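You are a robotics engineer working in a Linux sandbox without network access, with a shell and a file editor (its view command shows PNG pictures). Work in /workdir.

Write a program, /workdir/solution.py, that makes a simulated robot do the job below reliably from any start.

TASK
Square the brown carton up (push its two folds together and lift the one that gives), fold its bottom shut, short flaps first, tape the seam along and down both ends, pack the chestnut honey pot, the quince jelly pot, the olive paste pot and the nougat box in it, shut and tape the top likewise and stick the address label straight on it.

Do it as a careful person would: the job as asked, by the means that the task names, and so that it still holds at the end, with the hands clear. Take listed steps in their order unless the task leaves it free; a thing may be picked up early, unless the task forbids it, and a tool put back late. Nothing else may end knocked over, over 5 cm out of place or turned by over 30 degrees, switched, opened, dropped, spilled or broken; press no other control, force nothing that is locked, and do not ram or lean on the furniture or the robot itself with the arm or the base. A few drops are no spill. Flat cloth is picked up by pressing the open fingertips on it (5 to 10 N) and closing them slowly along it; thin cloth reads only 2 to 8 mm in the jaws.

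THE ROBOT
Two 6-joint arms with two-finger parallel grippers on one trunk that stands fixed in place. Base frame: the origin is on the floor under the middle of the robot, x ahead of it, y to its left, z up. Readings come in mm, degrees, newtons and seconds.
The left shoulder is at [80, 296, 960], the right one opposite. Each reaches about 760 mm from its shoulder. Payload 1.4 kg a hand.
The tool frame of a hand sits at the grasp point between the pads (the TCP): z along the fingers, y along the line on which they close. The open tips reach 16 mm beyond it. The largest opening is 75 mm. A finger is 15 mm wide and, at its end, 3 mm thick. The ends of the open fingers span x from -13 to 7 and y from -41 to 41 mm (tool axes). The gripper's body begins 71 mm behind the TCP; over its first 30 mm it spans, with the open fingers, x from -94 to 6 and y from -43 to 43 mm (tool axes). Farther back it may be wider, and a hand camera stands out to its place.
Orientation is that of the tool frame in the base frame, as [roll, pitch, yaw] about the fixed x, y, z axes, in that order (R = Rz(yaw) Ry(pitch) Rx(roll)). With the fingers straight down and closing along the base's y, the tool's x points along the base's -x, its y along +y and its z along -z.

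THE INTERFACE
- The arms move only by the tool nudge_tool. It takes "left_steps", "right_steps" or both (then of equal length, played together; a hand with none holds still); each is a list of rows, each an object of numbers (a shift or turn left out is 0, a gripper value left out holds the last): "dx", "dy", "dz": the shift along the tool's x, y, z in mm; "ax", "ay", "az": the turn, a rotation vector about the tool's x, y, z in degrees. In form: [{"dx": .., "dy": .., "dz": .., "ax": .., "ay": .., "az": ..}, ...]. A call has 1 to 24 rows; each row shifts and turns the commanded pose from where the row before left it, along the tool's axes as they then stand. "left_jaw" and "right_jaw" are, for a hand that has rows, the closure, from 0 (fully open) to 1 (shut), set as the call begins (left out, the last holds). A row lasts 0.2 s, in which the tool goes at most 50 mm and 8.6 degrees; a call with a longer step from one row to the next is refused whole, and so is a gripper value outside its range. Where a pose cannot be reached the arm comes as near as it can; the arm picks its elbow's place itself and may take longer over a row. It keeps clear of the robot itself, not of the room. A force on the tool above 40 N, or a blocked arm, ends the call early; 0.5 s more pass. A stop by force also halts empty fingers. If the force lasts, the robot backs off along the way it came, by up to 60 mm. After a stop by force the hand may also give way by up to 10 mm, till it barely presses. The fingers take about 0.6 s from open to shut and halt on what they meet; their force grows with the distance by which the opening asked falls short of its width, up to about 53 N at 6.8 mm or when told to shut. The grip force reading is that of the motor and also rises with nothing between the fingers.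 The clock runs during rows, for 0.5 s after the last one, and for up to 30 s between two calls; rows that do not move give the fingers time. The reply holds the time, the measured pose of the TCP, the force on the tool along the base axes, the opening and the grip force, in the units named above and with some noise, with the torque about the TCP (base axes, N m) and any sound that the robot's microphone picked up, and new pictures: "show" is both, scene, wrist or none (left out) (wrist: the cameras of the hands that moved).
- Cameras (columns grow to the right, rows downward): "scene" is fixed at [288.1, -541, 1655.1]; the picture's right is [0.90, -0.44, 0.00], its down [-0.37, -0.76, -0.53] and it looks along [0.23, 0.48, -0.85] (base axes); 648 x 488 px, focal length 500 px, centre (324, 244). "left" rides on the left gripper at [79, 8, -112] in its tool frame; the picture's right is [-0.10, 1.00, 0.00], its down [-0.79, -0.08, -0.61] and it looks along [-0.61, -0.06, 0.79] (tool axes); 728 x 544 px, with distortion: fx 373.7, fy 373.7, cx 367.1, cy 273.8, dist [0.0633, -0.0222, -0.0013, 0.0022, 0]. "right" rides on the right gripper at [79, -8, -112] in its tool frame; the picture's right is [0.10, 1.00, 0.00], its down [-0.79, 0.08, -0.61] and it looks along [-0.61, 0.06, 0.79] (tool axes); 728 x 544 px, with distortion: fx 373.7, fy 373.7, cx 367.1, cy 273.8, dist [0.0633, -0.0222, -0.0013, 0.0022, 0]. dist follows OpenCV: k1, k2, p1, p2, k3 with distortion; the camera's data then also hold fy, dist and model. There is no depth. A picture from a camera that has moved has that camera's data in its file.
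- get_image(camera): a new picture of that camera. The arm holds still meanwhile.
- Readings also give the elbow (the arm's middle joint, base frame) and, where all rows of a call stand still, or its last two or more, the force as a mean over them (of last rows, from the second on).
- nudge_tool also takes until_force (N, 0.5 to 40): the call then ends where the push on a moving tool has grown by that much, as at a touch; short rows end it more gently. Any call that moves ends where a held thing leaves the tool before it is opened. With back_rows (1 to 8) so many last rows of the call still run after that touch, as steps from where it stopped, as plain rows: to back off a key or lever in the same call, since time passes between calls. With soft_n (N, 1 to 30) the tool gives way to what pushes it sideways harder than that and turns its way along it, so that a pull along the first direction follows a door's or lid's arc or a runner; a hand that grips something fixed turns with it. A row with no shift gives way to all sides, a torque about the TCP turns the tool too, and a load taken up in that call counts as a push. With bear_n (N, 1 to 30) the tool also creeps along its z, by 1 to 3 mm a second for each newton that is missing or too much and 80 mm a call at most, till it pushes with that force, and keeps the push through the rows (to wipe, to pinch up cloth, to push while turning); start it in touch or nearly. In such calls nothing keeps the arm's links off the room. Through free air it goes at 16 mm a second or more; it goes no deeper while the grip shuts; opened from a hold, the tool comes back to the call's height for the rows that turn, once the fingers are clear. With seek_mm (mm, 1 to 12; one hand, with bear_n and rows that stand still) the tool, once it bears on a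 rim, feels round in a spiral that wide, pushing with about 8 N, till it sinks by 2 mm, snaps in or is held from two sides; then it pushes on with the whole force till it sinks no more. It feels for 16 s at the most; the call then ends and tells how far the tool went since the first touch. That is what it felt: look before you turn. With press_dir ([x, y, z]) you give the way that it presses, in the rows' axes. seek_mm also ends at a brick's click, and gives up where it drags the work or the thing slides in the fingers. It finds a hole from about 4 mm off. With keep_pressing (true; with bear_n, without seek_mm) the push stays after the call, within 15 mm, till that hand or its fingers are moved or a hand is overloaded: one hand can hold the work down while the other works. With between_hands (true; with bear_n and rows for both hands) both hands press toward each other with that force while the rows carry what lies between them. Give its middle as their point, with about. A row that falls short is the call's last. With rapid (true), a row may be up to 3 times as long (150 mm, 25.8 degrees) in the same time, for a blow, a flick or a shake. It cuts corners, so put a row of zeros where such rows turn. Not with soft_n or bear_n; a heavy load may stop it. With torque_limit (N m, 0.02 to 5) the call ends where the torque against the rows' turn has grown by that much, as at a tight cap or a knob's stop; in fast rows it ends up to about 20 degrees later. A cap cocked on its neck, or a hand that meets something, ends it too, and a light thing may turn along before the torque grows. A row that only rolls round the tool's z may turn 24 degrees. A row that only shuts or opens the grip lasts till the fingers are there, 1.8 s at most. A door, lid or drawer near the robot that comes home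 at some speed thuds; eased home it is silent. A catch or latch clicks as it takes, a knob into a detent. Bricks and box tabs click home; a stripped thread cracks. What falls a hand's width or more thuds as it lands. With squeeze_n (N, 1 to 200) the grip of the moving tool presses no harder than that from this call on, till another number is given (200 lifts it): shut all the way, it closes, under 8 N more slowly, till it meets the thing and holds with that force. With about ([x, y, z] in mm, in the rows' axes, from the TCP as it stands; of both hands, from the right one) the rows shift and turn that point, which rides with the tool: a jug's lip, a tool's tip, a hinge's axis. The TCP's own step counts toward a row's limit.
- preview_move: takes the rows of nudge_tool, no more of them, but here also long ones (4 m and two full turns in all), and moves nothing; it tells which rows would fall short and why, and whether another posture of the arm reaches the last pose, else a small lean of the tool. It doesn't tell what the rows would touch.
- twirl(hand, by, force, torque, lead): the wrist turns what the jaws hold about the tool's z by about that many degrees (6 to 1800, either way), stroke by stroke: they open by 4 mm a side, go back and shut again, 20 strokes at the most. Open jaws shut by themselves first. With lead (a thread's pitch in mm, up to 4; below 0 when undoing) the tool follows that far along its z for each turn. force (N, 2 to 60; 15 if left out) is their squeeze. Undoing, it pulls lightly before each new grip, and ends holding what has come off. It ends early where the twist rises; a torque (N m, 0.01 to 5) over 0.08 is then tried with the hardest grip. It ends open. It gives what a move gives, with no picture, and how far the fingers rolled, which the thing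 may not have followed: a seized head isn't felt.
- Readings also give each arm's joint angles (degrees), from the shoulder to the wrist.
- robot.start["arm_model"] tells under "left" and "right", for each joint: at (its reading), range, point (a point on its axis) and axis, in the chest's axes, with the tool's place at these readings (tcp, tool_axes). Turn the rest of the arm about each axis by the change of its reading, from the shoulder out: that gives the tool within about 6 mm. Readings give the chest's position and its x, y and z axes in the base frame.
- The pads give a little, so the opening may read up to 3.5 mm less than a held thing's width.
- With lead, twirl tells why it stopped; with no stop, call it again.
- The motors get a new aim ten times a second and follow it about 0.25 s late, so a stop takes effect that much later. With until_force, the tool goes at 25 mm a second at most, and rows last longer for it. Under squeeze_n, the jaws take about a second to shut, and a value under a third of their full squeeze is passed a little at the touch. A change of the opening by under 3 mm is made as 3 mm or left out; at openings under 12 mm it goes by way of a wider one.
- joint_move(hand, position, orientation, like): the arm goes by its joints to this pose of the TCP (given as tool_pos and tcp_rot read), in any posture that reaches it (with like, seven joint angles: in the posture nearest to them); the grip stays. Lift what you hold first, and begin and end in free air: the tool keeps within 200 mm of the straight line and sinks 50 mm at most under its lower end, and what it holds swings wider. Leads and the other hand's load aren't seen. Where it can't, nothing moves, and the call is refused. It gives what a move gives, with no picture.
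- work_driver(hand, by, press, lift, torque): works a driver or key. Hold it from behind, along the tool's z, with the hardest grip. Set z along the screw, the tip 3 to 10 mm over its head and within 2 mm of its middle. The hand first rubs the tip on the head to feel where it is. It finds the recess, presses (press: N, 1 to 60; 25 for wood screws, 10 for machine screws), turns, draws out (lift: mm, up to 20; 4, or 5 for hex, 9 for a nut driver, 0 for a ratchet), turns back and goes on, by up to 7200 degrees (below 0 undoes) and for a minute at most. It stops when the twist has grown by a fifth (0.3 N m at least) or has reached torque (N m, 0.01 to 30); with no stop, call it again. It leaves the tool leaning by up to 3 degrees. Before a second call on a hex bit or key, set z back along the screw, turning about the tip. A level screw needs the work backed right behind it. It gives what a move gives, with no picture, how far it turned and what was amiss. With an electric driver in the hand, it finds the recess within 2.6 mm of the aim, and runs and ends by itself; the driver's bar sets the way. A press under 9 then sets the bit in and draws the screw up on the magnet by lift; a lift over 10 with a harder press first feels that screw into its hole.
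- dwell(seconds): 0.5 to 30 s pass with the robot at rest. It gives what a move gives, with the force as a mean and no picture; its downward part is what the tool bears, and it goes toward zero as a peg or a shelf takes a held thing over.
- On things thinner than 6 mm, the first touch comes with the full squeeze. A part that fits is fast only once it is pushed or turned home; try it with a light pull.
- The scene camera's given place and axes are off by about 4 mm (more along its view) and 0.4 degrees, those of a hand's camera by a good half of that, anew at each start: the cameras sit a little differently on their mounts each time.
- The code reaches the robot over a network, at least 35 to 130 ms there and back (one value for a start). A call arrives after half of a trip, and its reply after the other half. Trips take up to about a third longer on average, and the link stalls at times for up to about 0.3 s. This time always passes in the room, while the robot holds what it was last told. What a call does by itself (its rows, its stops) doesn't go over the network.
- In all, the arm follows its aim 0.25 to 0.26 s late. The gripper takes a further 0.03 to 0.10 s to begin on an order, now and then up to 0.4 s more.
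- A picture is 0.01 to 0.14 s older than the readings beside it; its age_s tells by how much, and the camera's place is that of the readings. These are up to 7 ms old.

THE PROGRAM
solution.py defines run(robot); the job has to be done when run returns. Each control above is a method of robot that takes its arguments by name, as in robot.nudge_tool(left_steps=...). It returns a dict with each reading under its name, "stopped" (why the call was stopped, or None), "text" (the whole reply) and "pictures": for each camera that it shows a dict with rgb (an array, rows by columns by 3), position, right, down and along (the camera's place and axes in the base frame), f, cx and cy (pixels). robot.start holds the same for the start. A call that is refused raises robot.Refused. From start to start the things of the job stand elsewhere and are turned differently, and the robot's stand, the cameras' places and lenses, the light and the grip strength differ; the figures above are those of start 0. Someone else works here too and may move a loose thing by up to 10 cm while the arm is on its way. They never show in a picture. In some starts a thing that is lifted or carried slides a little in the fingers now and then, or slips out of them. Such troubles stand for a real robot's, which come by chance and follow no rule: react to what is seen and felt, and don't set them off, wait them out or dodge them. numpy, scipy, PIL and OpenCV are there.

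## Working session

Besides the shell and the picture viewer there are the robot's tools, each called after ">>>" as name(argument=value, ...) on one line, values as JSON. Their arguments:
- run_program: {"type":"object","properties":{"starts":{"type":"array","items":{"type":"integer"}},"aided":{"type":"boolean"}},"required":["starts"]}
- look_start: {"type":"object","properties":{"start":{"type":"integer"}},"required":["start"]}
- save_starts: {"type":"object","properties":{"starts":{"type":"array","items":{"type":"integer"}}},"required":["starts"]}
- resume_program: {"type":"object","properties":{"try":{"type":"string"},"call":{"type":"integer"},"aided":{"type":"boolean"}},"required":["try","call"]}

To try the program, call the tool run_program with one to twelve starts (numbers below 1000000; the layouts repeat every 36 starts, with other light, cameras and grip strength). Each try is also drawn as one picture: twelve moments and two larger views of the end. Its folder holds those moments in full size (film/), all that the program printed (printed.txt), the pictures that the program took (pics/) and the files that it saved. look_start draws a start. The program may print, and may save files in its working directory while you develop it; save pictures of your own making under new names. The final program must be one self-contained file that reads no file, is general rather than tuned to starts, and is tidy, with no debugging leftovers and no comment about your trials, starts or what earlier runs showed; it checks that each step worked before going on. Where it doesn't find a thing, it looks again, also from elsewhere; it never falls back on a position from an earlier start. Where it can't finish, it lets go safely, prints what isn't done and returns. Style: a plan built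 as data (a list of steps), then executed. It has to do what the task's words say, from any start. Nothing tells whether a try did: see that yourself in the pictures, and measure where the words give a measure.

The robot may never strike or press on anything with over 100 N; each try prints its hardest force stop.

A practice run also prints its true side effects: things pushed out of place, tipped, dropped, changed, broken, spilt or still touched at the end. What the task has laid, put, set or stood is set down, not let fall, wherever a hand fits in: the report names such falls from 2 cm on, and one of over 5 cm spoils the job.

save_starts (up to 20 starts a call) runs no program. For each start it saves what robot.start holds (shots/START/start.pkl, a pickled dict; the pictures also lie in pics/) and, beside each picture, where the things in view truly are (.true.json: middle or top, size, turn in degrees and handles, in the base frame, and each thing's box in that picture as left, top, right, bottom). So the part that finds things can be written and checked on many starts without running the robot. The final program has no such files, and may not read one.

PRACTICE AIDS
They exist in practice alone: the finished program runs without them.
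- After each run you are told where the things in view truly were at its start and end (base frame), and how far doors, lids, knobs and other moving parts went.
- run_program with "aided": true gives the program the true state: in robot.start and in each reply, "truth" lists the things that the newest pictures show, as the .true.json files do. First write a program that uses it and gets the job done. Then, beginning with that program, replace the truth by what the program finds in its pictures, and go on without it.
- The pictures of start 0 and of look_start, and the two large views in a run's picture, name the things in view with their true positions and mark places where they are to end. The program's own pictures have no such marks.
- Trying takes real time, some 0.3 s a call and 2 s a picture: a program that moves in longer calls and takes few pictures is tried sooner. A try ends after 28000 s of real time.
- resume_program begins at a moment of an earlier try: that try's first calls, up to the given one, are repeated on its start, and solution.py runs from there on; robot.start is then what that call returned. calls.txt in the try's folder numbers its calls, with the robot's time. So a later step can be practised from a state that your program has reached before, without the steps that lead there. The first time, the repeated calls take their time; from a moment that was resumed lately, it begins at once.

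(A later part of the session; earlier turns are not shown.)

```bash
cd /workdir && cat src/e_job.py
```

```text
# ---------------------------------------------------------------- the job

CLASP = 60.0


class Job:
    def __init__(self, robot):
        self.rig = Rig(robot)
        self.carton = self.gun = None

    def keep(self, carton):
        self.carton = carton
        self.rig.things['carton'] = carton.boxes()

    def survey(self):
        """Finds the flat carton and, from pictures of it, how far the joints are off their readings."""
        rig = self.rig
        rig.things['unknown'] = [block((170, 1000), (-800, 600), (TABLE, TABLE + 85)),
                                 block((640, 1000), (-600, 200), (TABLE, 1050))]
        for hand in HANDS:
            self.synchronise(hand)
        views = [rig.picture(hand) for hand in HANDS]
        for hand in HANDS:
            rig.park(hand)
        views.append(rig.picture('scene'))
        spot = spot_flat_carton(views)
        for y in (-150, -350, 50):
            if spot is None:
                views += filter(None, [rig.look(RIGHT if y < 0 else LEFT, vec(430, y, TABLE), X * 0.3 - Z, 420)])
                spot = spot_flat_carton(views)
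        if spot is None:
            raise Trouble('the flat carton is not to be seen')
        middle = Carton(spot).frame[:3, 3]
        for hand in HANDS:
            views += rig.tour(hand, middle, 8)
            rig.park(hand)
        spread = np.r_[ARM_SPREAD, ARM_SPREAD, SCENE_SPREAD]
        for _ in range(2):
            fit = Fit(flat_shape, spot, (30, 30, 6), views, 48, sway=rig.camera_pose, extra_spread=spread)
            for view in views:
                view.frame = rig.camera_pose(view, fit.extra)
            spot = right_way_round(fit.values, views)
            if norm(spot - fit.values) < 1:
                break
        if fit.quality < 0.5:
            raise Trouble('what was taken for the flat carton does not have its shape')
        for hand, errors in zip(HANDS, fit.extra[:-6].reshape(2, -1)):
            rig[hand].calibrate(errors)
        rig.scene_error = fit.extra[-6:]
        self.keep(Carton(spot))
        self.views, self.fit = views, fit

    def synchronise(self, hand):
        """Makes the commanded pose known by asking for the pose where the hand is."""
        arm = self.rig[hand]
        angles = Rotation.from_matrix(arm.aim[:3, :3]).as_euler('xyz', degrees=True)
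        try:
            arm.note(self.rig.robot.joint_move(hand=hand, position=arm.aim[:3, 3].tolist(), orientation=angles.tolist(),
                                               like=np.insert(solve(hand, arm.aim)[0], 2, 0).tolist()))
        except self.rig.robot.Refused:
            pass

    def screens(self, *skip):
        return [box.corners() for name, boxes in self.rig.things.items() if name not in skip for box in boxes]

    def measure(self, views, guess, shear, flaps):
        """Fits the carton to pictures; shear and flaps tell how far its angles may be off the guess."""
        def carton(values):
            return guess.changed(spot=values[:3], opened=values[3], flaps=values[4:].reshape(2, 4))
        spread = np.r_[12, 12, 4, shear, np.broadcast_to(flaps, (2, 4)).ravel()]
        fit = Fit(lambda values: {'card': carton(values).parts()}, np.r_[guess.spot, guess.opened, guess.flaps.ravel()],
                  spread, views, 16, self.screens('carton'))
        return fit.quality * (fit.matched > 30), carton(fit.values), fit

    def find_carton(self, hands, shear=1.0, flaps=1.5, reach=110.0):
        """Looks at the carton, from more places if need be, and keeps where it is found."""
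        rig, views = self.rig, [self.rig.picture('scene')]
        for attempt in range(4):
            middle = self.carton.frame[:3, 3]
            for hand in hands:
                sight = unit((middle - shoulder_axis(hand)) * (1, 1, 0)) @ spin(2, (0, 45, -45, 0)[attempt])
                views += filter(None, [rig.look(hand, middle, 0.7 * sight - Z, 400 + 40 * attempt, firm=0.5)])
            moves, far = table_moves(middle, reach, 10, range(-20, 21, 5))
            found = []
            for opened in self.carton.opened + np.array([-1, 0, 1] if shear > 4 else [0]) * shear:
                guess = self.carton.changed(opened=opened)
                score = match(views, [('card', guess.rim(), 1)], moves) - far / 4000
                found.append(self.measure(views, guess.moved(moves[score.argmax()]), shear, flaps))
            quality, carton, self.fit = max(found, key=lambda one: one[0])
            self.views = views
            if quality > 0.7:
                return self.keep(carton)
        raise Trouble('the carton is not to be seen as it should be')

    def pinches(self, states, end, wall, corner=None, count=3000, depth=20.0):
        """Ways for a hand to pinch a flap and go with it, beginning clear of it; and their cost.

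        It is taken at its free edge, or at the corner that lies toward a direction.
        """
        random, flaps = self.rig.random, [state.flap(end, wall) for state in states]
        along, slant = random.uniform(-1, 1, count) * (flaps[0].half[0] - depth), random.uniform(-62, 62, count)
        cost = 0.1 * np.abs(slant)
        if corner is not None:
            sign = np.sign(flaps[0].frame[:3, 0] @ corner)
            along, slant = sign * (flaps[0].half[0] - random.uniform(0.7, 1.2, count) * depth), sign * (60 + slant / 2)
        rotation = spin(1, slant) @ DOWN @ spin(2, random.choice([0, 180], count))
        grips = pose(np.outer(along, X) + (FLAP / 2 - depth) * Z, rotation)
        ways = np.array([flap.frame for flap in flaps]) @ grips[:, None]
        ways[:, 0] = ways[:, 0] @ pose(-(depth + 32) * Z)
        return ways, cost

    def folding(self, end, *stages):
        """The carton at moments on its way through stages of flap angles; the first moment comes twice."""
        states = [self.carton] * 2
        for goals in stages:
            start = states[-1].flaps[end]
            count = int(max(abs(goal - start[wall]) for wall, goal in goals.items()) / 14) + 1
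            states += [states[-1].folded(end, {wall: start[wall] + k / count * (goal - start[wall])
                                               for wall, goal in goals.items()}) for k in range(1, count + 1)]
        return states

    def pushes(self, states, end, wall, outs, sideways, toward, width=0.0, count=4000):
        """Ways for a fingertip to follow a flap, beginning clear of it; and their cost.

        The tip slips from outs[0] to outs[1] from the hinge, at a place in the range sideways, counted from
        the flap's middle toward a direction. Of open fingers, the outer one pushes and both end level.
        """
        random, outward = self.rig.random, states[0].outward(wall)
        side = np.cross(Z, outward) * np.sign(np.cross(Z, outward) @ toward)
        angles = np.array([state.flaps[end, wall] for state in states])
        share = (angles - angles[0]) / (angles[-1] - angles[0])
        points, normals = map(np.array, zip(*[state.on_flap(end, wall, out) for state, out
                                              in zip(states, outs[0] + share * (outs[1] - outs[0]))]))
        points[0] += 12 * normals[0] + 30 * Z
        points[1] += 6 * normals[1]
        points = points + random.uniform(*sideways, (count, 1, 1)) * side
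        first = random.uniform(-15, 55, count)
        last = np.zeros(count) if width else random.uniform(-25, 55, count)
        lean = (first[:, None] + np.outer(last - first, share))[..., None]
        slant = random.uniform(-50, 50, (count, 1, 1)) + random.uniform(-25, 25, (count, 1, 1)) * (1 - share[:, None])
        pointing = -(outward * sin(lean) + Z * cos(lean)) * cos(slant) + side * sin(slant)
        if width:
            flip = random.choice([-1, 1], (count, 1, 1))
            rotation = axes(pointing, y=outward * flip)
            points = points - rotation[..., 1] * flip * (width / 2 + TIP_HALF[1])
        else:
            rotation = axes(pointing, random.normal(0, 1, (count, 1, 3)) * (1, 1, 0))
        return touching(points, normals, rotation), 0.2 * np.abs(first - 25) + 0.1 * np.abs(slant[:, -1, 0])

    def pick(self, hand, states, offers, width=0.0, skip=(), other=None):
        """The best of the ways on offer, while the carton goes through its states."""
        work = in_turn([state.boxes() for state in states])
        way = offers[0][self.rig.choose(hand, *offers, ('carton', *skip), width, work, other=other)]
        print(hand, self.rig.chosen, way[1, :3, 3], way[1, :3, 2] * 100, way[-1, :3, 2] * 100)
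        return way

    def follow(self, ways, widths, outcome):
        """Takes hands to the beginnings of their ways and along them together."""
        rig = self.rig
        for hand, way in ways.items():
            rig.travel(hand, way[0], jaws={hand: widths[hand]}, margin=15)
        rig.settle({hand: way[0] for hand, way in ways.items()})
        rig.move({hand: way[1:] for hand, way in ways.items()}, step=7, twist=4)
        rig.settle({hand: way[-1] for hand, way in ways.items()})
        self.keep(outcome)

    def bend(self, hand, states, end, wall, corner=None):
        """Pinches a flap and takes it through the carton's states; the hand keeps hold."""
        rig, way = self.rig, self.pick(hand, states, self.pinches(states, end, wall, corner), 16)
        self.grasp(hand, way[1], 32, 30)
        rig.move({hand: way[2:-1]}, step=7, twist=3.5, hold=15)
        rig.settle({hand: way[-2]})
        rig.move({hand: way[-1]}, step=7, twist=3.5)
        self.keep(states[-1])

    def crease(self, end, far, near, leftward):
        """Presses both leaning long flaps right down, from opposite sides, so that they spring back less."""
        rig, states = self.rig, self.folding(end, {far: 89, near: 89})
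        top = pose(self.carton.frame[:3, 3] + HINGE[FRONT] * Z, axes(Z, leftward))
        rig.things['right side'] = [block((-300, -30), (-200, 200), (100, 400), top)]
        left = self.pick(LEFT, states, self.pushes(states, end, far, (68, 60), (0, 15), leftward), skip=['other'])
        del rig.things['right side']
        right = self.pick(RIGHT, states, self.pushes(states, end, near, (68, 60), (-15, 0), leftward),
                          other=rig[LEFT].reach(left)[0])
        self.follow({LEFT: left, RIGHT: right}, {LEFT: 0, RIGHT: 0}, self.carton.folded(end, {far: 48, near: 48}))
        rig.robot.dwell(seconds=8)
        rig.move({LEFT: left[-2::-1], RIGHT: right[-2::-1]}, step=14)

    def hold_shut(self, end, wall):
        """The left hand's open fingers press both long flaps down, near the end with this wall."""
        rig, carton, count = self.rig, self.carton, 600
        along = carton.outward(wall)
        edge = carton.frame[:3, 3] + along * LENGTH / 2 + Z * (HINGE[FRONT] + CARD / 2)
        slant, flip = rig.random.uniform(10, 55, (count, 1, 1)), rig.random.choice([-1, 1], (count, 1, 1))
        rotation = axes(-Z * cos(slant) - along * sin(slant), y=np.cross(Z, along) * flip)
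        ways = touching(edge - 28 * along + np.outer([85, 40, 0], Z), Z, rotation)
        shut = carton.changed(flaps=np.where(np.arange(2)[:, None] == end, 90, carton.flaps))
        way = self.pick(LEFT, [carton, shut, shut], (ways, np.abs(slant.ravel() - 35)), 60)
        rig.travel(LEFT, way[0], jaws={LEFT: 75}, margin=15)
        rig.settle({LEFT: way[0]})
        rig.move({LEFT: way[1]}, step=7)
        rig.move({LEFT: way[2]}, step=5, jaws={LEFT: 44}, squeeze_n=30)
        rig.settle({LEFT: way[2]}, rounds=3)
        self.keep(shut)

    def let_go(self, hand, width=20.0, back=55.0):
        self.rig.grip(hand, width, hold=4)
        self.rig.move({hand: self.rig[hand].goal @ pose(-back * Z)})

    def clasps(self, path, wall, count=4000):
        """Ways for open fingertips to press on an end wall and go with the carton, clear of it first and last."""
        random, carton = self.rig.random, path[0]
        normal = carton.frame[:3, :3].T @ carton.outward(wall)
        around, slant = random.uniform(0, 360, (count, 1)), random.uniform(20, 60, (count, 1))
        across = Y * cos(around) + Z * sin(around)
        flip = random.choice([-1, 1], (count, 1))
        rotation = axes(-normal * cos(slant) + np.cross(normal, across) * sin(slant), y=across * flip)
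        offset = random.uniform(-1, 1, (count, 3)) * (vec(0, 62, 38) - np.abs(across) * CLASP / 2)
        grips = touching(normal * (LENGTH / 2 + CARD) + offset, normal, rotation)
        ways = np.array([state.frame for state in path]) @ grips[:, None]
        ways[:, [0, -1]] = np.array([path[0].frame, path[-1].frame]) @ shifted(grips, 22 * normal)[:, None]
        return ways, 0.3 * np.abs(slant[:, 0] - 35) + 0.15 * norm(offset - vec(0, 0, 14))

    def tip_over(self, goal, leftward):
        """Takes the carton between both hands and sets it down, a quarter turn on, as the goal shows it."""
        rig, start = self.rig, self.carton
        change = np.r_[goal.spot[:2] - start.spot[:2], wrap(goal.spot[2] - start.spot[2])]
        path = [start] * 2 + [start.changed(spot=start.spot + change * k, lift=20,
                                            tipped=start.tipped + k * (goal.tipped - start.tipped))
                              for k in np.linspace(0, 1, 9)] + [goal] * 2
        walls = {LEFT: start.wall_toward(leftward), RIGHT: start.wall_toward(-leftward)}
        ways = {hand: self.pick(hand, path, self.clasps(path, wall), CLASP, ['other']) for hand, wall in walls.items()}
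        for hand, way in ways.items():
            rig.travel(hand, way[0], jaws={hand: CLASP}, margin=15)
            rig.guide(hand, TIP)
        for k, force in [(0, 0), (1, 0), (1, 2), *((k, 7) for k in range(1, len(path) - 1)), (-2, 0), (-1, 0)]:
            off = rig.glide({hand: way[k] for hand, way in ways.items()},
                      {hand: -force * path[k].outward(wall) for hand, wall in walls.items()})
            print(k, *[off[hand][:3].round() for hand in HANDS], *[rig[hand].force.round() for hand in HANDS])
        self.keep(goal)

    # ---- the tape gun

    def find_gun(self):
        rig, views = self.rig, [self.rig.picture('scene')]
        for y in (-520, -400, -640, -250):
            gun = spot_gun(views) if self.gun is None else self.gun
            target = vec(450, y, TABLE) if gun is None else place(gun, (-140, 45, 0))
            views += filter(None, [rig.look(RIGHT, target, vec(0.3, (y + 520) / 400, -1), 330)])
            self.gun = spot_gun(views)
            if self.gun is not None and len(views) > 1:
                rig.things['gun'], self.views = gun_boxes(self.gun), views
                return
        raise Trouble('the tape gun is not to be seen')

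    def grasp(self, hand, frame, width, squeeze, back=50.0):
        """Takes the open fingers in along their axis and shuts them."""
        rig, before = self.rig, frame @ pose(-back * Z)
        rig.travel(hand, before, jaws={hand: width}, margin=15)
        rig.settle({hand: before})
        rig.move({hand: frame}, step=10)
        rig.settle({hand: frame})
        rig.grip(hand, 0, hold=6, squeeze_n=squeeze)
        return rig[hand].width

    def take_gun(self):
        """Takes the gun with the hand's camera toward the roller; turns it first if the wrist can't get round."""
        rig, hold = self.rig, gun_grasp(15)
        for _ in range(3):
            self.find_gun()
            turns = np.arange(0.0, 91, 5)
            pivot = place(self.gun, (-215, 32, 0))
            room = np.array([rig[RIGHT].reach(turned(self.gun, a * Z, pivot) @ hold)[1] for a in turns])
            if room[0] > 8:
                break
            frame = self.gun @ gun_grasp(0, 0, -215)
            self.grasp(RIGHT, frame, 55, 30)
            angle = turns[np.argmax(room > 16)]
            rig.move({RIGHT: turned(frame, angle * Z, pivot)}, twist=4)
            self.gun = turned(self.gun, angle * Z, pivot)
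            rig.things['gun'] = gun_boxes(self.gun)
            self.let_go(RIGHT, 55, 70)
        if not 17 < self.grasp(RIGHT, self.gun @ hold, 55, 200) < 26:
            raise Trouble('the gun\'s handle is not in the fingers')
        self.gun_in_hand = inverse(hold)
        del rig.things['gun']
        rig.shift(RIGHT, 60 * Z, step=10)
        rig[RIGHT].load = gun_balls(self.gun_in_hand)

    def weigh_up_gun(self):
        """Measures how the gun sits in the fingers."""
        arm, guess = self.rig[RIGHT], self.gun_in_hand
        load, arm.load = arm.load, arm.load[:0]
        views = [self.rig.picture(RIGHT), self.rig.picture('scene')]
        arm.load = load

        def held(values):
            return nudged(np.eye(4), values) @ guess
        fit = Fit(lambda v: gun_shape(arm.tool @ held(v)), np.zeros(6), (5, 1, 4, 1, 5, 1.5), views, 36)
        self.views, self.fit = views, fit
        if fit.quality > 0.4:
            self.gun_in_hand = held(fit.values)

    def put_gun(self):
        rig, frame = self.rig, self.gun @ inverse(self.gun_in_hand)
        rig.travel(RIGHT, shifted(frame, 50 * Z), step=25, twist=6)
        rig.guide(RIGHT, self.gun_in_hand[:3, 3])
        for height in (25, 8, -2):
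            rig.glide({RIGHT: shifted(frame, height * Z)})
        rig[RIGHT].load = np.zeros((0, 4))
        rig.things['gun'] = gun_boxes(self.gun)
        rig.move({RIGHT: frame}, jaws={RIGHT: 55}, hold=3)
        rig.move({RIGHT: frame @ pose(-70 * Z)})
```

```bash
cd /workdir && cat src/b_vision.py; cat dev/dv.py dev/dry.py dev/build.py
```

```text
# ---------------------------------------------------------------- pictures

TABLE_TINT = vec(-0.23, -0.25)


def ramp(values, zero, one):
    return np.clip((values - zero) / (one - zero), 0, 1)


def log_colours(rgb):
    """Per pixel: log(red / green), log(blue / green), log(green)."""
    level = np.log(cv2.GaussianBlur(rgb.astype(np.float32), (0, 0), 0.8) + 4)
    return np.dstack([level[..., 0] - level[..., 1], level[..., 2] - level[..., 1], level[..., 1]])


def colour_cast(rgb):
    """A camera's colour cast and brightness, taken from the green table."""
    colours = log_colours(rgb)
    green = (colours[..., 0] < -0.05) & (colours[..., 1] < -0.1) & (colours[..., 2] > 3.8)
    if green.mean() < 0.01:
        return vec(0, 0, 4.8)
    return np.median(colours[green], 0) - np.r_[TABLE_TINT, 0]


COLOURS = {
    'table': lambda r, b, v: ramp(r, -0.04, -0.14) * ramp(b, 0, -0.1) * ramp(v, -1.3, -0.9),
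    'card': lambda r, b, v: (np.minimum(ramp(r, -0.2, 0.17), ramp(b, -0.1, -0.32)) * ramp(r, 0.5, 0.36)
                             * ramp(b, -0.85, -0.62) * ramp(v, -2.0, -1.3)),
    'red': lambda r, b, v: ramp(r, 0.1, 0.8) * ramp(b, -0.9, -0.55),
    'tape': lambda r, b, v: ramp(b, -0.45, -0.95) * ramp(r, 0.0, 0.25),
    'yellow': lambda r, b, v: np.minimum(ramp(r, -0.2, 0.1), ramp(b, -0.3, -0.55)),
    'white': lambda r, b, v: ramp(np.hypot(r, b), 0.3, 0.1) * ramp(v, -0.1, 0.4),
    'blue': lambda r, b, v: ramp(b - r, 0.15, 0.6),
    'dark': lambda r, b, v: ramp(v, -0.35, -0.8) * ramp(b, -0.25, -0.05) * ramp(b - r, 0.6, 0.4),
}


def camera_frame(picture):
    axes_given = np.array([picture['right'], picture['down'], picture['along']], float).T
    return pose(picture['position'], Rotation.from_matrix(axes_given).as_matrix())


def own_hand_parts(width):
    """Convex parts of the gripper in the tool frame."""
    fingers = [[(x, s * (width / 2 + y), z) for x, y, z in
                [(-13, 0, 14), (7, 0, 14), (-13, 4, 14), (7, 4, 14), (5, 0, -68), (5, 28, -68), (5, 28, -55),
                 (-92, 0, -68), (-92, 28, -68), (-92, 0, -55), (-92, 28, -55)]] for s in (-1, 1)]
    return [np.array(finger, float) for finger in fingers] + [block((-94, 8), (-46, 46), (-112, -61)).corners()]


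class View:
    """A picture free of distortion, with the camera's frame and the pixels that tell nothing."""

    def __init__(self, camera, picture, cast):
        self.camera, self.read = camera, camera_frame(picture)
        self.frame, self.q = self.read, None
        self.focal, self.centre = vec(picture['f'], picture.get('fy', picture['f'])), vec(picture['cx'], picture['cy'])
        self.rgb = np.ascontiguousarray(picture['rgb'])
        self.hidden = np.zeros(self.rgb.shape[:2], np.uint8)
        if 'dist' in picture:
            lens = np.array([[self.focal[0], 0, self.centre[0]], [0, self.focal[1], self.centre[1]], [0, 0, 1]])
            self.rgb = cv2.undistort(self.rgb, lens, np.array(picture['dist'], float))
            inside = cv2.undistort(255 - self.hidden, lens, np.array(picture['dist'], float))
            self.hidden = cv2.dilate((inside < 250).astype(np.uint8), np.ones((5, 5)))
        self.colours = log_colours(self.rgb) - cast.astype(np.float32)
        self.likeness = {}

    def like(self, colour):
        if colour not in self.likeness:
            self.likeness[colour] = COLOURS[colour](*np.moveaxis(self.colours, 2, 0)).astype(np.float32)
        return self.likeness[colour]

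    def local(self, points, frame=None):
        frame = self.frame if frame is None else frame
        return (np.asarray(points, float) - frame[:3, 3]) @ frame[:3, :3]

    def project(self, points, frame=None):
        local = self.local(points, frame)
        return local[..., :2] / np.maximum(local[..., 2:], 8) * self.focal + self.centre

    def ray(self, pixels):
        flat = (np.asarray(pixels, float) - self.centre) / self.focal
        return unit(np.concatenate([flat, np.ones(flat.shape[:-1] + (1,))], -1) @ self.frame[:3, :3].T)

    def on_level(self, pixels, z):
        ray = self.ray(pixels)
        return self.frame[:3, 3] + ray * (z - self.frame[2, 3]) / ray[..., 2:]

    def outline(self, parts, frame=None, grow=0):
        mask = np.zeros_like(self.hidden)
        for part in parts:
            if self.local(part, frame)[:, 2].max() > 8:
                hull = cv2.convexHull(np.clip(self.project(part, frame) * 8, -2e5, 2e5).astype(np.int32))
                cv2.fillConvexPoly(mask, hull, 1, shift=3)
        return cv2.dilate(mask, np.ones((2 * grow + 1,) * 2)) if grow else mask

    def hide_balls(self, middles, radii):
        for pixel, depth, radius in zip(self.project(middles), self.local(middles)[:, 2], radii):
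            if depth > radius + 20 and np.abs(pixel).max() < 3000:
                cv2.circle(self.hidden, tuple(int(p) for p in pixel), int((radius + 5) * self.focal[0] / depth), 1, -1)

    def at(self, image, pixels, outside=0.0, order=1):
        return map_coordinates(image, [pixels[..., 1], pixels[..., 0]], order=order, cval=outside)

    def sees(self, points):
        return (self.at(self.hidden, self.project(points), 1, 0) == 0) & (self.local(points)[..., 2] > 20)

    def sample(self, colour, points):
        """How much of the colour shows at these points; 0 where they can't be seen."""
        return self.at(self.like(colour), self.project(points)) * self.sees(points)


def rim_samples(view, frame, parts, hidden, gap):
    """Points along the outline of convex parts: (corner, corner, share), their pixels and outward normals."""
    corners, pairs, first = view.project(np.vstack(parts), frame), [], 0
    ahead = view.local(np.vstack(parts), frame)[:, 2] > 15
    for part in parts:
        hull = first + cv2.convexHull(corners[first:first + len(part)].astype(np.float32), returnPoints=False).ravel()
        if ahead[hull].all() and len(hull) > 2:
            pairs += list(zip(hull, np.roll(hull, -1)))
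        first += len(part)
    pairs = np.array(pairs, int).reshape(-1, 2)
    counts = np.clip(norm(corners[pairs[:, 1]] - corners[pairs[:, 0]]) / gap + 0.7, 0, 40).astype(int)
    a, b = np.repeat(pairs, counts, 0).T
    share = np.concatenate([(np.arange(n) + 0.5) / n for n in counts if n] or [[]])[:, None]
    points = np.vstack(parts)
    pixels = view.project(points[a] * (1 - share) + points[b] * share, frame)
    along = unit(corners[b] - corners[a])
    normals = np.c_[along[:, 1], -along[:, 0]]
    covered = view.outline(parts, frame)
    free = view.at(hidden, pixels, 1, 0) == 0
    for out in (1.6, 5):
        free &= view.at(covered, pixels + out * normals, 1, 0) == 0
    return a[free], b[free], share[free], pixels[free], normals[free]


def find_steps(view, image, hidden, pixels, normals, reach, width=3):
    """Where the image drops most along each normal: distance in pixels, and size of the drop."""
    steps = np.arange(-reach - width, reach + width + 1)
    lines = pixels[:, None] + steps[None, :, None] * normals[:, None]
    values, blind = view.at(image, lines), view.at(hidden, lines, 1, 0)
    count = 2 * reach + 1
    drop = sum(values[:, width - k:][:, :count] - values[:, width + k:][:, :count] for k in range(1, width + 1)) / width
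    drop[(blind[:, :count] + blind[:, 2 * width:]) > 0] = 0
    best = np.clip((drop * (1 - 0.3 * (steps[width:-width] / reach) ** 2)).argmax(1), 1, count - 2)
    before, peak, after = (drop[np.arange(len(best)), best + k] for k in (-1, 0, 1))
    return best - reach + np.clip(0.5 * (before - after) / np.minimum(before - 2 * peak + after, -1e-6), -1, 1), peak


class Fit:
    """Fits the outlines of a model to pictures.

    shape(values) gives {colour: convex parts}. Each camera may also lie a little off its frame. With
    sway, the cameras' frames depend on further unknowns: sway(view, extra) gives the frame.
    """

    def __init__(self, shape, guess, spread, views, reach=24, screens=(), sway=None, extra_spread=(), gap=12):
        self.shape, self.views, self.gap = shape, views, gap
        self.sway = sway or (lambda view, extra: view.frame)
        self.own, self.shared = len(guess), len(guess) + len(extra_spread)
        slack = [vec(.8, .8, .8, .12, .12, .12) if sway else vec(2.5, 2.5, 2.5, .5, .5, .5) for _ in views]
        self.prior = np.r_[guess, np.zeros(len(extra_spread) + 6 * len(views))]
        self.spread = np.concatenate([spread, extra_spread] + slack)
        self.all = self.prior.copy()
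        self.hidden = [view.hidden | view.outline(screens, grow=2) for view in views]
        for radius in [r for r in (48, 36, 24, 24, 16, 16, 10, 10, 6, 4, 4) if r <= reach]:
            self.improve(radius)
        self.values, self.extra = self.all[:self.own], self.all[self.own:self.shared]

    def frame(self, index, values=None):
        values = self.all if values is None else values
        return nudged(self.sway(self.views[index], values[self.own:self.shared]), values[self.shared + 6 * index:][:6])

    def improve(self, radius):
        tiny, unit_steps = 1e-3, np.eye(len(self.all))
        shapes = [self.shape(self.all[:self.own] + tiny * step[:self.own]) for step in unit_steps[:self.own]]
        shape, slopes, misses, looked = self.shape(self.all[:self.own]), [], [], 0
        for index, view in enumerate(self.views):
            frame = self.frame(index)
            others = [*range(self.own, self.shared), *range(self.shared + 6 * index, self.shared + 6 * index + 6)]
            frames = [self.frame(index, self.all + tiny * unit_steps[k]) for k in others]
            for colour, parts in shape.items():
                a, b, share, pixels, normals = rim_samples(view, frame, parts, self.hidden[index], self.gap)
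                miss, drop = find_steps(view, view.like(colour), self.hidden[index], pixels, normals, radius)
                good, looked = drop > 0.3, looked + len(a)

                def across(model, camera):
                    points = np.vstack(model[colour])
                    moved = view.project(points[a] * (1 - share) + points[b] * share, camera) - pixels
                    return (moved * normals).sum(1)[good] / tiny
                slope = np.zeros((good.sum(), len(self.all)))
                slope[:, :self.own] = np.transpose([across(model, frame) for model in shapes])
                slope[:, others] = np.transpose([across(shape, camera) for camera in frames])
                slopes.append(slope)
                misses.append(miss[good])
        slope, miss, scale = np.vstack(slopes), np.concatenate(misses), max(radius / 4, 0.9)
        change, stiffness = np.zeros(len(self.all)), self.spread ** -2.0
        for soften in (3, 1.5, 1, 1):
            weight = 1 / (1 + ((miss - slope @ change) / (scale * soften)) ** 2) / (2 * scale) ** 2
            system = slope.T @ (slope * weight[:, None]) + np.diag(stiffness)
            change = np.linalg.solve(system, slope.T @ (weight * miss) + stiffness * (self.prior - self.all))
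        self.all = self.all + change
        self.matched = int((np.abs(miss - slope @ change) < 2).sum())
        self.quality = self.matched / max(looked, 1)
        self.system, self.doubt = system, np.sqrt(np.diag(np.linalg.inv(system)))[:self.own]


def table_moves(about, reach, step, turns=(0,)):
    """Ways in which a thing may have been shifted on the table and turned about a point; and how far."""
    steps = np.arange(-int(reach / step), int(reach / step) + 1) * step
    x, y, yaw = np.reshape(np.meshgrid(steps, steps, turns), (3, -1))
    return pose(about + np.c_[x, y, 0 * x], spin(2, yaw)) @ pose(-about), np.hypot(x, y) + 2 * np.abs(yaw)


def match(views, marks, frames):
    """For each frame of a thing, how well its marks (colour, points, weight) show: 1 at best."""
    score = np.zeros(len(frames))
    for colour, points, weight in marks:
        points = np.asarray(points, float) @ np.swapaxes(frames[:, :3, :3], 1, 2) + frames[:, None, :3, 3]
        shown, seen = 0.0, 0.0
        for view in views:
            pixels = np.rint(view.project(points)).astype(int)
            column, row = (np.clip(pixels[..., k], 0, size - 1) for k, size in enumerate(view.hidden.shape[::-1]))
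            sees = (view.hidden[row, column] == 0) & (column == pixels[..., 0]) & (row == pixels[..., 1])
            shown, seen = shown + (view.like(colour)[row, column] * sees).mean(1), seen + sees.mean(1)
        score += weight * (shown + 0.1) / (seen + 0.2)
    return score
"""development harness: checkpoints, logging"""
import sys, pickle, os, time, traceback, gzip
sys.path.insert(0,'/workdir/dev')
from main import *
import main
np.set_printoptions(precision=1,suppress=True,linewidth=220)
class Proxy:
    def __init__(s,r,n=0): s._r=r; s.n=n; s.start=r.start; s.Refused=r.Refused; s.truth={}; s.t=0; s.fresh={}
    def __getattr__(s,k):
        f=getattr(s._r,k)
        def g(**kw):
            r=f(**kw); s.n+=1; s.t=r.get('t',s.t)
            if r.get('truth'): s.fresh={t['name']:t for t in r['truth']}; s.truth.update(s.fresh)
            if r.get('stopped'): print(f'  STOP#{s.n}',r['stopped'][:110])
            for l in r.get('text','').split('\n'):
                if not l.startswith(('left_','right_','t:','chest','left joints','right joints','stopped','taken','force stops','stops so')) and l.strip() and 'stops so far' not in l: print(f'  #{s.n}',l[:150])
            return r
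        return g
def state(job,tag='',cams=('scene',),gun=False,names=()):
    rb=job.rig.robot; T={}; vs=[]
    for c in cams: vs.append(job.rig.picture(c)); T.update(rb.fresh)
    o=f'{tag} #{rb.n} |'
    for n,t in sorted(T.items(),key=lambda k:(k[0].split()[-2:],k[0])):
        if n=='brown carton': o+=f" C{[int(v) for v in t['centre']]} y{t['yaw']:.0f} t{t['tilt']}"
        elif 'flap' in n or 'wall' in n:
            if n.endswith(('right wall','back wall')) and 'brown carton left wall' in T: continue
            o+=' '+''.join(w[0] for w in n.split()[2:]).replace('bf','B').replace('tf','T')+f"{t['now']:.0f}"
        elif ('gun' in n and gun) or ('tape' in n and 'gun' not in n) or any(k in n for k in names): o+=f" {n[:10]}{t.get('centre')} y{t.get('yaw')} t{t.get('tilt')}"
    print(o); return vs
def rep(job,h,tag=''):
    a=job.rig[h]; e=change_between(a.tool,a.goal)
    print(f'{tag} {h[0]} p{a.tool[:3,3]} lag{e[:3]} {e[3:]} F{a.force} w{a.width} q{a.q.round().astype(int)}')
def save(job,name):
    rb=job.rig.robot; job.rig.robot=None; keep={k:job.__dict__.pop(k) for k in ('views','fit') if k in job.__dict__}
    pickle.dump((job,rb.n,rb.truth),open(f'ck_{name}.pkl','wb')); job.rig.robot=rb; job.__dict__.update(keep); print(f'== {name} call {rb.n} t{rb.t}')
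def restore(robot,run,name):
    job,n,truth=pickle.load(open(f'/workdir/runs/{run}/ck_{name}.pkl','rb')); job.rig.robot=Proxy(robot,n); job.rig.robot.truth=truth
    for k,v in Job.__new__(Job).__dict__.items(): pass
    job.__dict__.setdefault('gun',None); c=job.carton
    if c is not None and 'tipped' not in c.__dict__: job.keep(Carton(np.r_[place(c.frame,c.folds()[:2].mean(0))[:2],yaw_of(c.frame[:3,2])],c.opened))
    return job
def begin(robot):
    rb=Proxy(robot); rb.truth={t['name']:t for t in robot.start.get('truth',[])}; return Job(rb)
def dump(obj,name):
    for v in obj.get('views',[]): v.likeness={}; v.colours=v.colours.astype(np.float16)
    pickle.dump(obj,open(name,'wb'))
    for v in obj.get('views',[]): v.colours=v.colours.astype(np.float32)
def undump(name):
    obj=pickle.load(open(name,'rb'))
    for v in obj.get('views',[]): v.colours=v.colours.astype(np.float32)
    return obj
def draw(view,parts=(),frame=None,col=(255,0,255),im=None,wire=False):
    if im is None:
        im=view.rgb[:,:,::-1].copy(); cv2.drawContours(im,cv2.findContours(view.hidden,1,1)[0],-1,(255,255,0),1)
    if wire:
        for p in parts: cv2.polylines(im,[cv2.convexHull(np.clip(view.project(p,frame)*8,-2e5,2e5).astype(np.int32))],True,col,1,shift=3)
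    elif len(parts): cv2.drawContours(im,cv2.findContours(view.outline(parts,frame),1,1)[0],-1,col,1)
    return im
def truth_things(job):
    T=job.rig.robot.truth; job.rig.things.pop('unknown',None)
    for n,t in T.items():
        if 'centre' in t and 'size' in t and 'carton' not in n and 'label' not in n.replace('label feeder','') and 'gun' not in n:
            job.rig.things[n]=[Box(flat_pose(*t['centre'][:2],t['yaw'],t['centre'][2]),t['size'])]
    print(list(job.rig.things))
def tip_pose(point,rotation): return pose(point-rotation@TIP,rotation)
def pad_pose(point,rotation,width,side): return pose(point-rotation@vec(-1,side*width/2,15),rotation)
def check(job,h,T,skip=('table','carton','other'),w=None):
    q,room=job.rig[h].reach(T); c=job.rig.clearance(h,q,skip=skip,width=w); print(h,q.round(),round(float(room)),round(float(c))); return room>0 and c>-3
def tilts(rig,n,z,spread,x=None):
    zz=unit(unit(z)+rig.random.normal(0,1,(n,3))*rig.random.uniform(0,spread,(n,1)))
    R=axes(zz,rig.random.normal(0,1,(n,3)) if x is None else np.broadcast_to(x,(n,3))+rig.random.normal(0,spread,(n,3)))
    return R,np.degrees(np.arccos(np.clip(zz@unit(z),-1,1)))
def spot_of(job):
    x,y,yaw=job.carton.spot; F=flat_pose(x,y,yaw,0)
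    return (lambda s,u,z: place(F,[u,110-s,z])),F[:3,0],F[:3,1]
def now(job,*names):
    T=job.rig.robot.truth; return [T.get('brown carton '+n,{}).get('now') for n in names]
def cs(job,tag=''):
    c=job.carton; print(f'{tag} fit {c.spot} o{c.opened:.0f} B{c.flaps[0].round().astype(int)} T{c.flaps[1].round().astype(int)} q{job.fit.quality:.2f}/{job.fit.matched}')
def sheet(job,views,name,parts=None,scale=.6,cols=3):
    ims=[cv2.resize(draw(v,job.carton.parts() if parts is None else parts,wire=True),(int(728*scale),int(544*scale)),interpolation=cv2.INTER_AREA) for v in views]
    ims+=[ims[0]*0]*(-len(ims)%min(cols,len(ims))); cv2.imwrite(name,np.vstack([np.hstack(ims[i:i+cols]) for i in range(0,len(ims),cols)]))
def why(rig,hand,ways,cost=0,skip=(),width=None,work=None,margin=0,other=None):
    q,room=rig[hand].reach(ways); ok=np.where(room.min(1)>3)[0]; print(' WHY',hand,'reach',len(ok),'of',len(q),'per pt',(room>3).sum(0))
    if not len(ok): k=room.min(1).argmax(); print('  best room',room[k],q[k,room[k].argmin()]); return
    ok=ok[:1200]; g=np.concatenate([rig.clearance(hand,q[p],skip,width,work,other) for p in np.array_split(ok,len(ok)//40+1)]); print('  clear per pt',(g>0).sum(0))
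    k=ok[g.min(1).argmax()]; m,r=rig[hand].balls(q[k],width); out=[]
    for n,bs in [('trunk',TRUNK),*rig.things.items(),('work',work or [])]:
        if n in skip: continue
        for i,b in enumerate(bs):
            d=b.distance(m)-r
            if n=='work': d[...,-20:]+=MAY_TOUCH
            j=np.unravel_index(d.argmin(),d.shape); out.append((round(float(d.min())),n,i,'pt',int(j[0]),'ball',int(j[1])))
    o=rig[LEFT if hand==RIGHT else RIGHT].balls(other); d=(norm(m[...,:,None,:]-o[0][...,None,:,:])-o[1]-r[:,None]-8); j=np.unravel_index(d.argmin(),d.shape); out.append((round(float(d.min())),'other',[int(v) for v in j]))
    print('  gaps',g[g.min(1).argmax()],'z',ways[k,0,:3,2]*100,ways[k,-1,:3,2]*100,sorted(out,key=lambda v:v[0])[:3])
_choose=Rig.choose
def _c(s,*a,**k):
    try: return _choose(s,*a,**k)
    except Trouble:
        if VERBOSE[0]: why(s,*a,**k)
        raise
Rig.choose=_c; VERBOSE=[True]
def gun_truth(job):
    t=[t for n,t in job.rig.robot.truth.items() if 'gun' in n][0]; return flat_pose(*t['centre'][:2],t['yaw'],749)@pose((141,-50.5,0))
def tq(job,h): return np.array(job.rig.reply.get(h+'_ft_torque',[0,0,0]))*10
def others(job,skip=('carton','pot','nougat','feeder','leaflet')):
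    for n,t in job.rig.robot.fresh.items():
        if not any(k in n for k in skip): print('   ',{k:v for k,v in t.items() if k not in('box',)})
def snap(job,name,target,direction,dist=260,hand=LEFT,**k):
    v=job.rig.look(hand,target,direction,dist,**k)
    if v is not None: cv2.imwrite(name,v.rgb[:,:,::-1])
    else: print('no view',name)
    return v
LOG=[]
_play=Rig.play
def _p(s,rows,*a,**k):
    r=_play(s,rows,*a,**k)
    for h in rows: LOG.append(dict(hand=h,aim=s[h].aim,read=s[h].read,force=s[h].force,torque=np.array(s.reply.get(h+'_ft_torque',[0,0,0])),tag=TAG[0]))
    return r
Rig.play=_p; TAG=['']
"""dry run of solution.py with an ideal robot and blank pictures"""
import sys; sys.path.insert(0,'/workdir/dev'); sys.path.insert(0,'/workdir')
import os; os.makedirs('/tmp/dry',exist_ok=True); os.chdir('/tmp/dry')
import dv
from dv import *
class Fake:
    Refused=KeyError; start={}
    def reply(s):
        r={'stopped':None,'text':'','t':0}
        for h in HANDS:
            r[h+'_tool_pos']=s.T[h][:3,3].tolist(); r[h+'_tcp_rot']=Rotation.from_matrix(s.T[h][:3,:3]).as_euler('xyz',degrees=True).tolist(); r[h+'_width']=s.w[h]; r[h+'_wrist_force']=[0,0,0]; r[h+'_gripper_force']=0
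        return r
    def nudge_tool(s,**k):
        for h in HANDS:
            for r in k.get(h+'_steps',[]):
                d=vec(r['dx'],r['dy'],r['dz']); a=vec(r['ax'],r['ay'],r['az'])
                assert norm(d)<=50*(3 if k.get('rapid') else 1) and (norm(a)<=8.6*(3 if k.get('rapid') else 1) or norm(a[:2])<1e-3),r
                s.T[h]=s.T[h]@pose(d,turn(a))
            if h+'_jaw' in k: s.w[h]=75*(1-k[h+'_jaw']) if k[h+'_jaw']<1 or k.get('squeeze_n')!=200 else 21.8
        return s.reply()
    def dwell(s,**k): return s.reply()
    def get_image(s,camera):
        p=dict(pickle.load(open('/workdir/shots/5/start.pkl','rb'))['pictures'][camera])
        if camera in HANDS:
            F=s.T[camera]@s.job.rig[camera].given_mount; p.update(position=F[:3,3],right=F[:3,0],down=F[:3,1],along=F[:3,2]); p['rgb']=p['rgb']*0
        return {'pictures':{camera:p}}
fake=Fake(); old=dv.restore
def restore(robot,run,name):
    job=old(robot,run,name); fake.T={h:job.rig[h].aim for h in HANDS}; fake.w={h:job.rig[h].width for h in HANDS}; fake.job=job; return job
dv.restore=restore; dv.state=lambda job,tag='',cams=('scene',),**k:[job.rig.picture(c) for c in cams]; dv.rep=lambda *a,**k:None
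class F2:
    def __init__(s,shape,guess,*a,**k): s.values=np.array(guess,float); s.quality=1; s.matched=100; s.doubt=s.values*0
dv.Fit=main.Fit=F2
main.Rig.touch=lambda s,ways,far,**k:(s.move({h:shifted(s[h].goal,w*far/2) for h,w in ways.items()}),list(ways))[1]
main.match=dv.match=lambda views,marks,frames:np.ones(len(frames))
main.spot_gun=lambda views:fake.job.gun if fake.job.gun is not None else flat_pose(481,-507,15,749)@pose((141,-50.5,0))
main.GIVE*=0; main.STICK*=0
import solution; t=time.time(); solution.run(fake); print('DRY OK',round(time.time()-t,1))
import glob
def build(out='/workdir/dev/main.py'):
    open(out,'w').write(''.join(open(f).read() for f in sorted(glob.glob('/workdir/src/[a-z]_*.py'))))
if __name__=='__main__': build()
```

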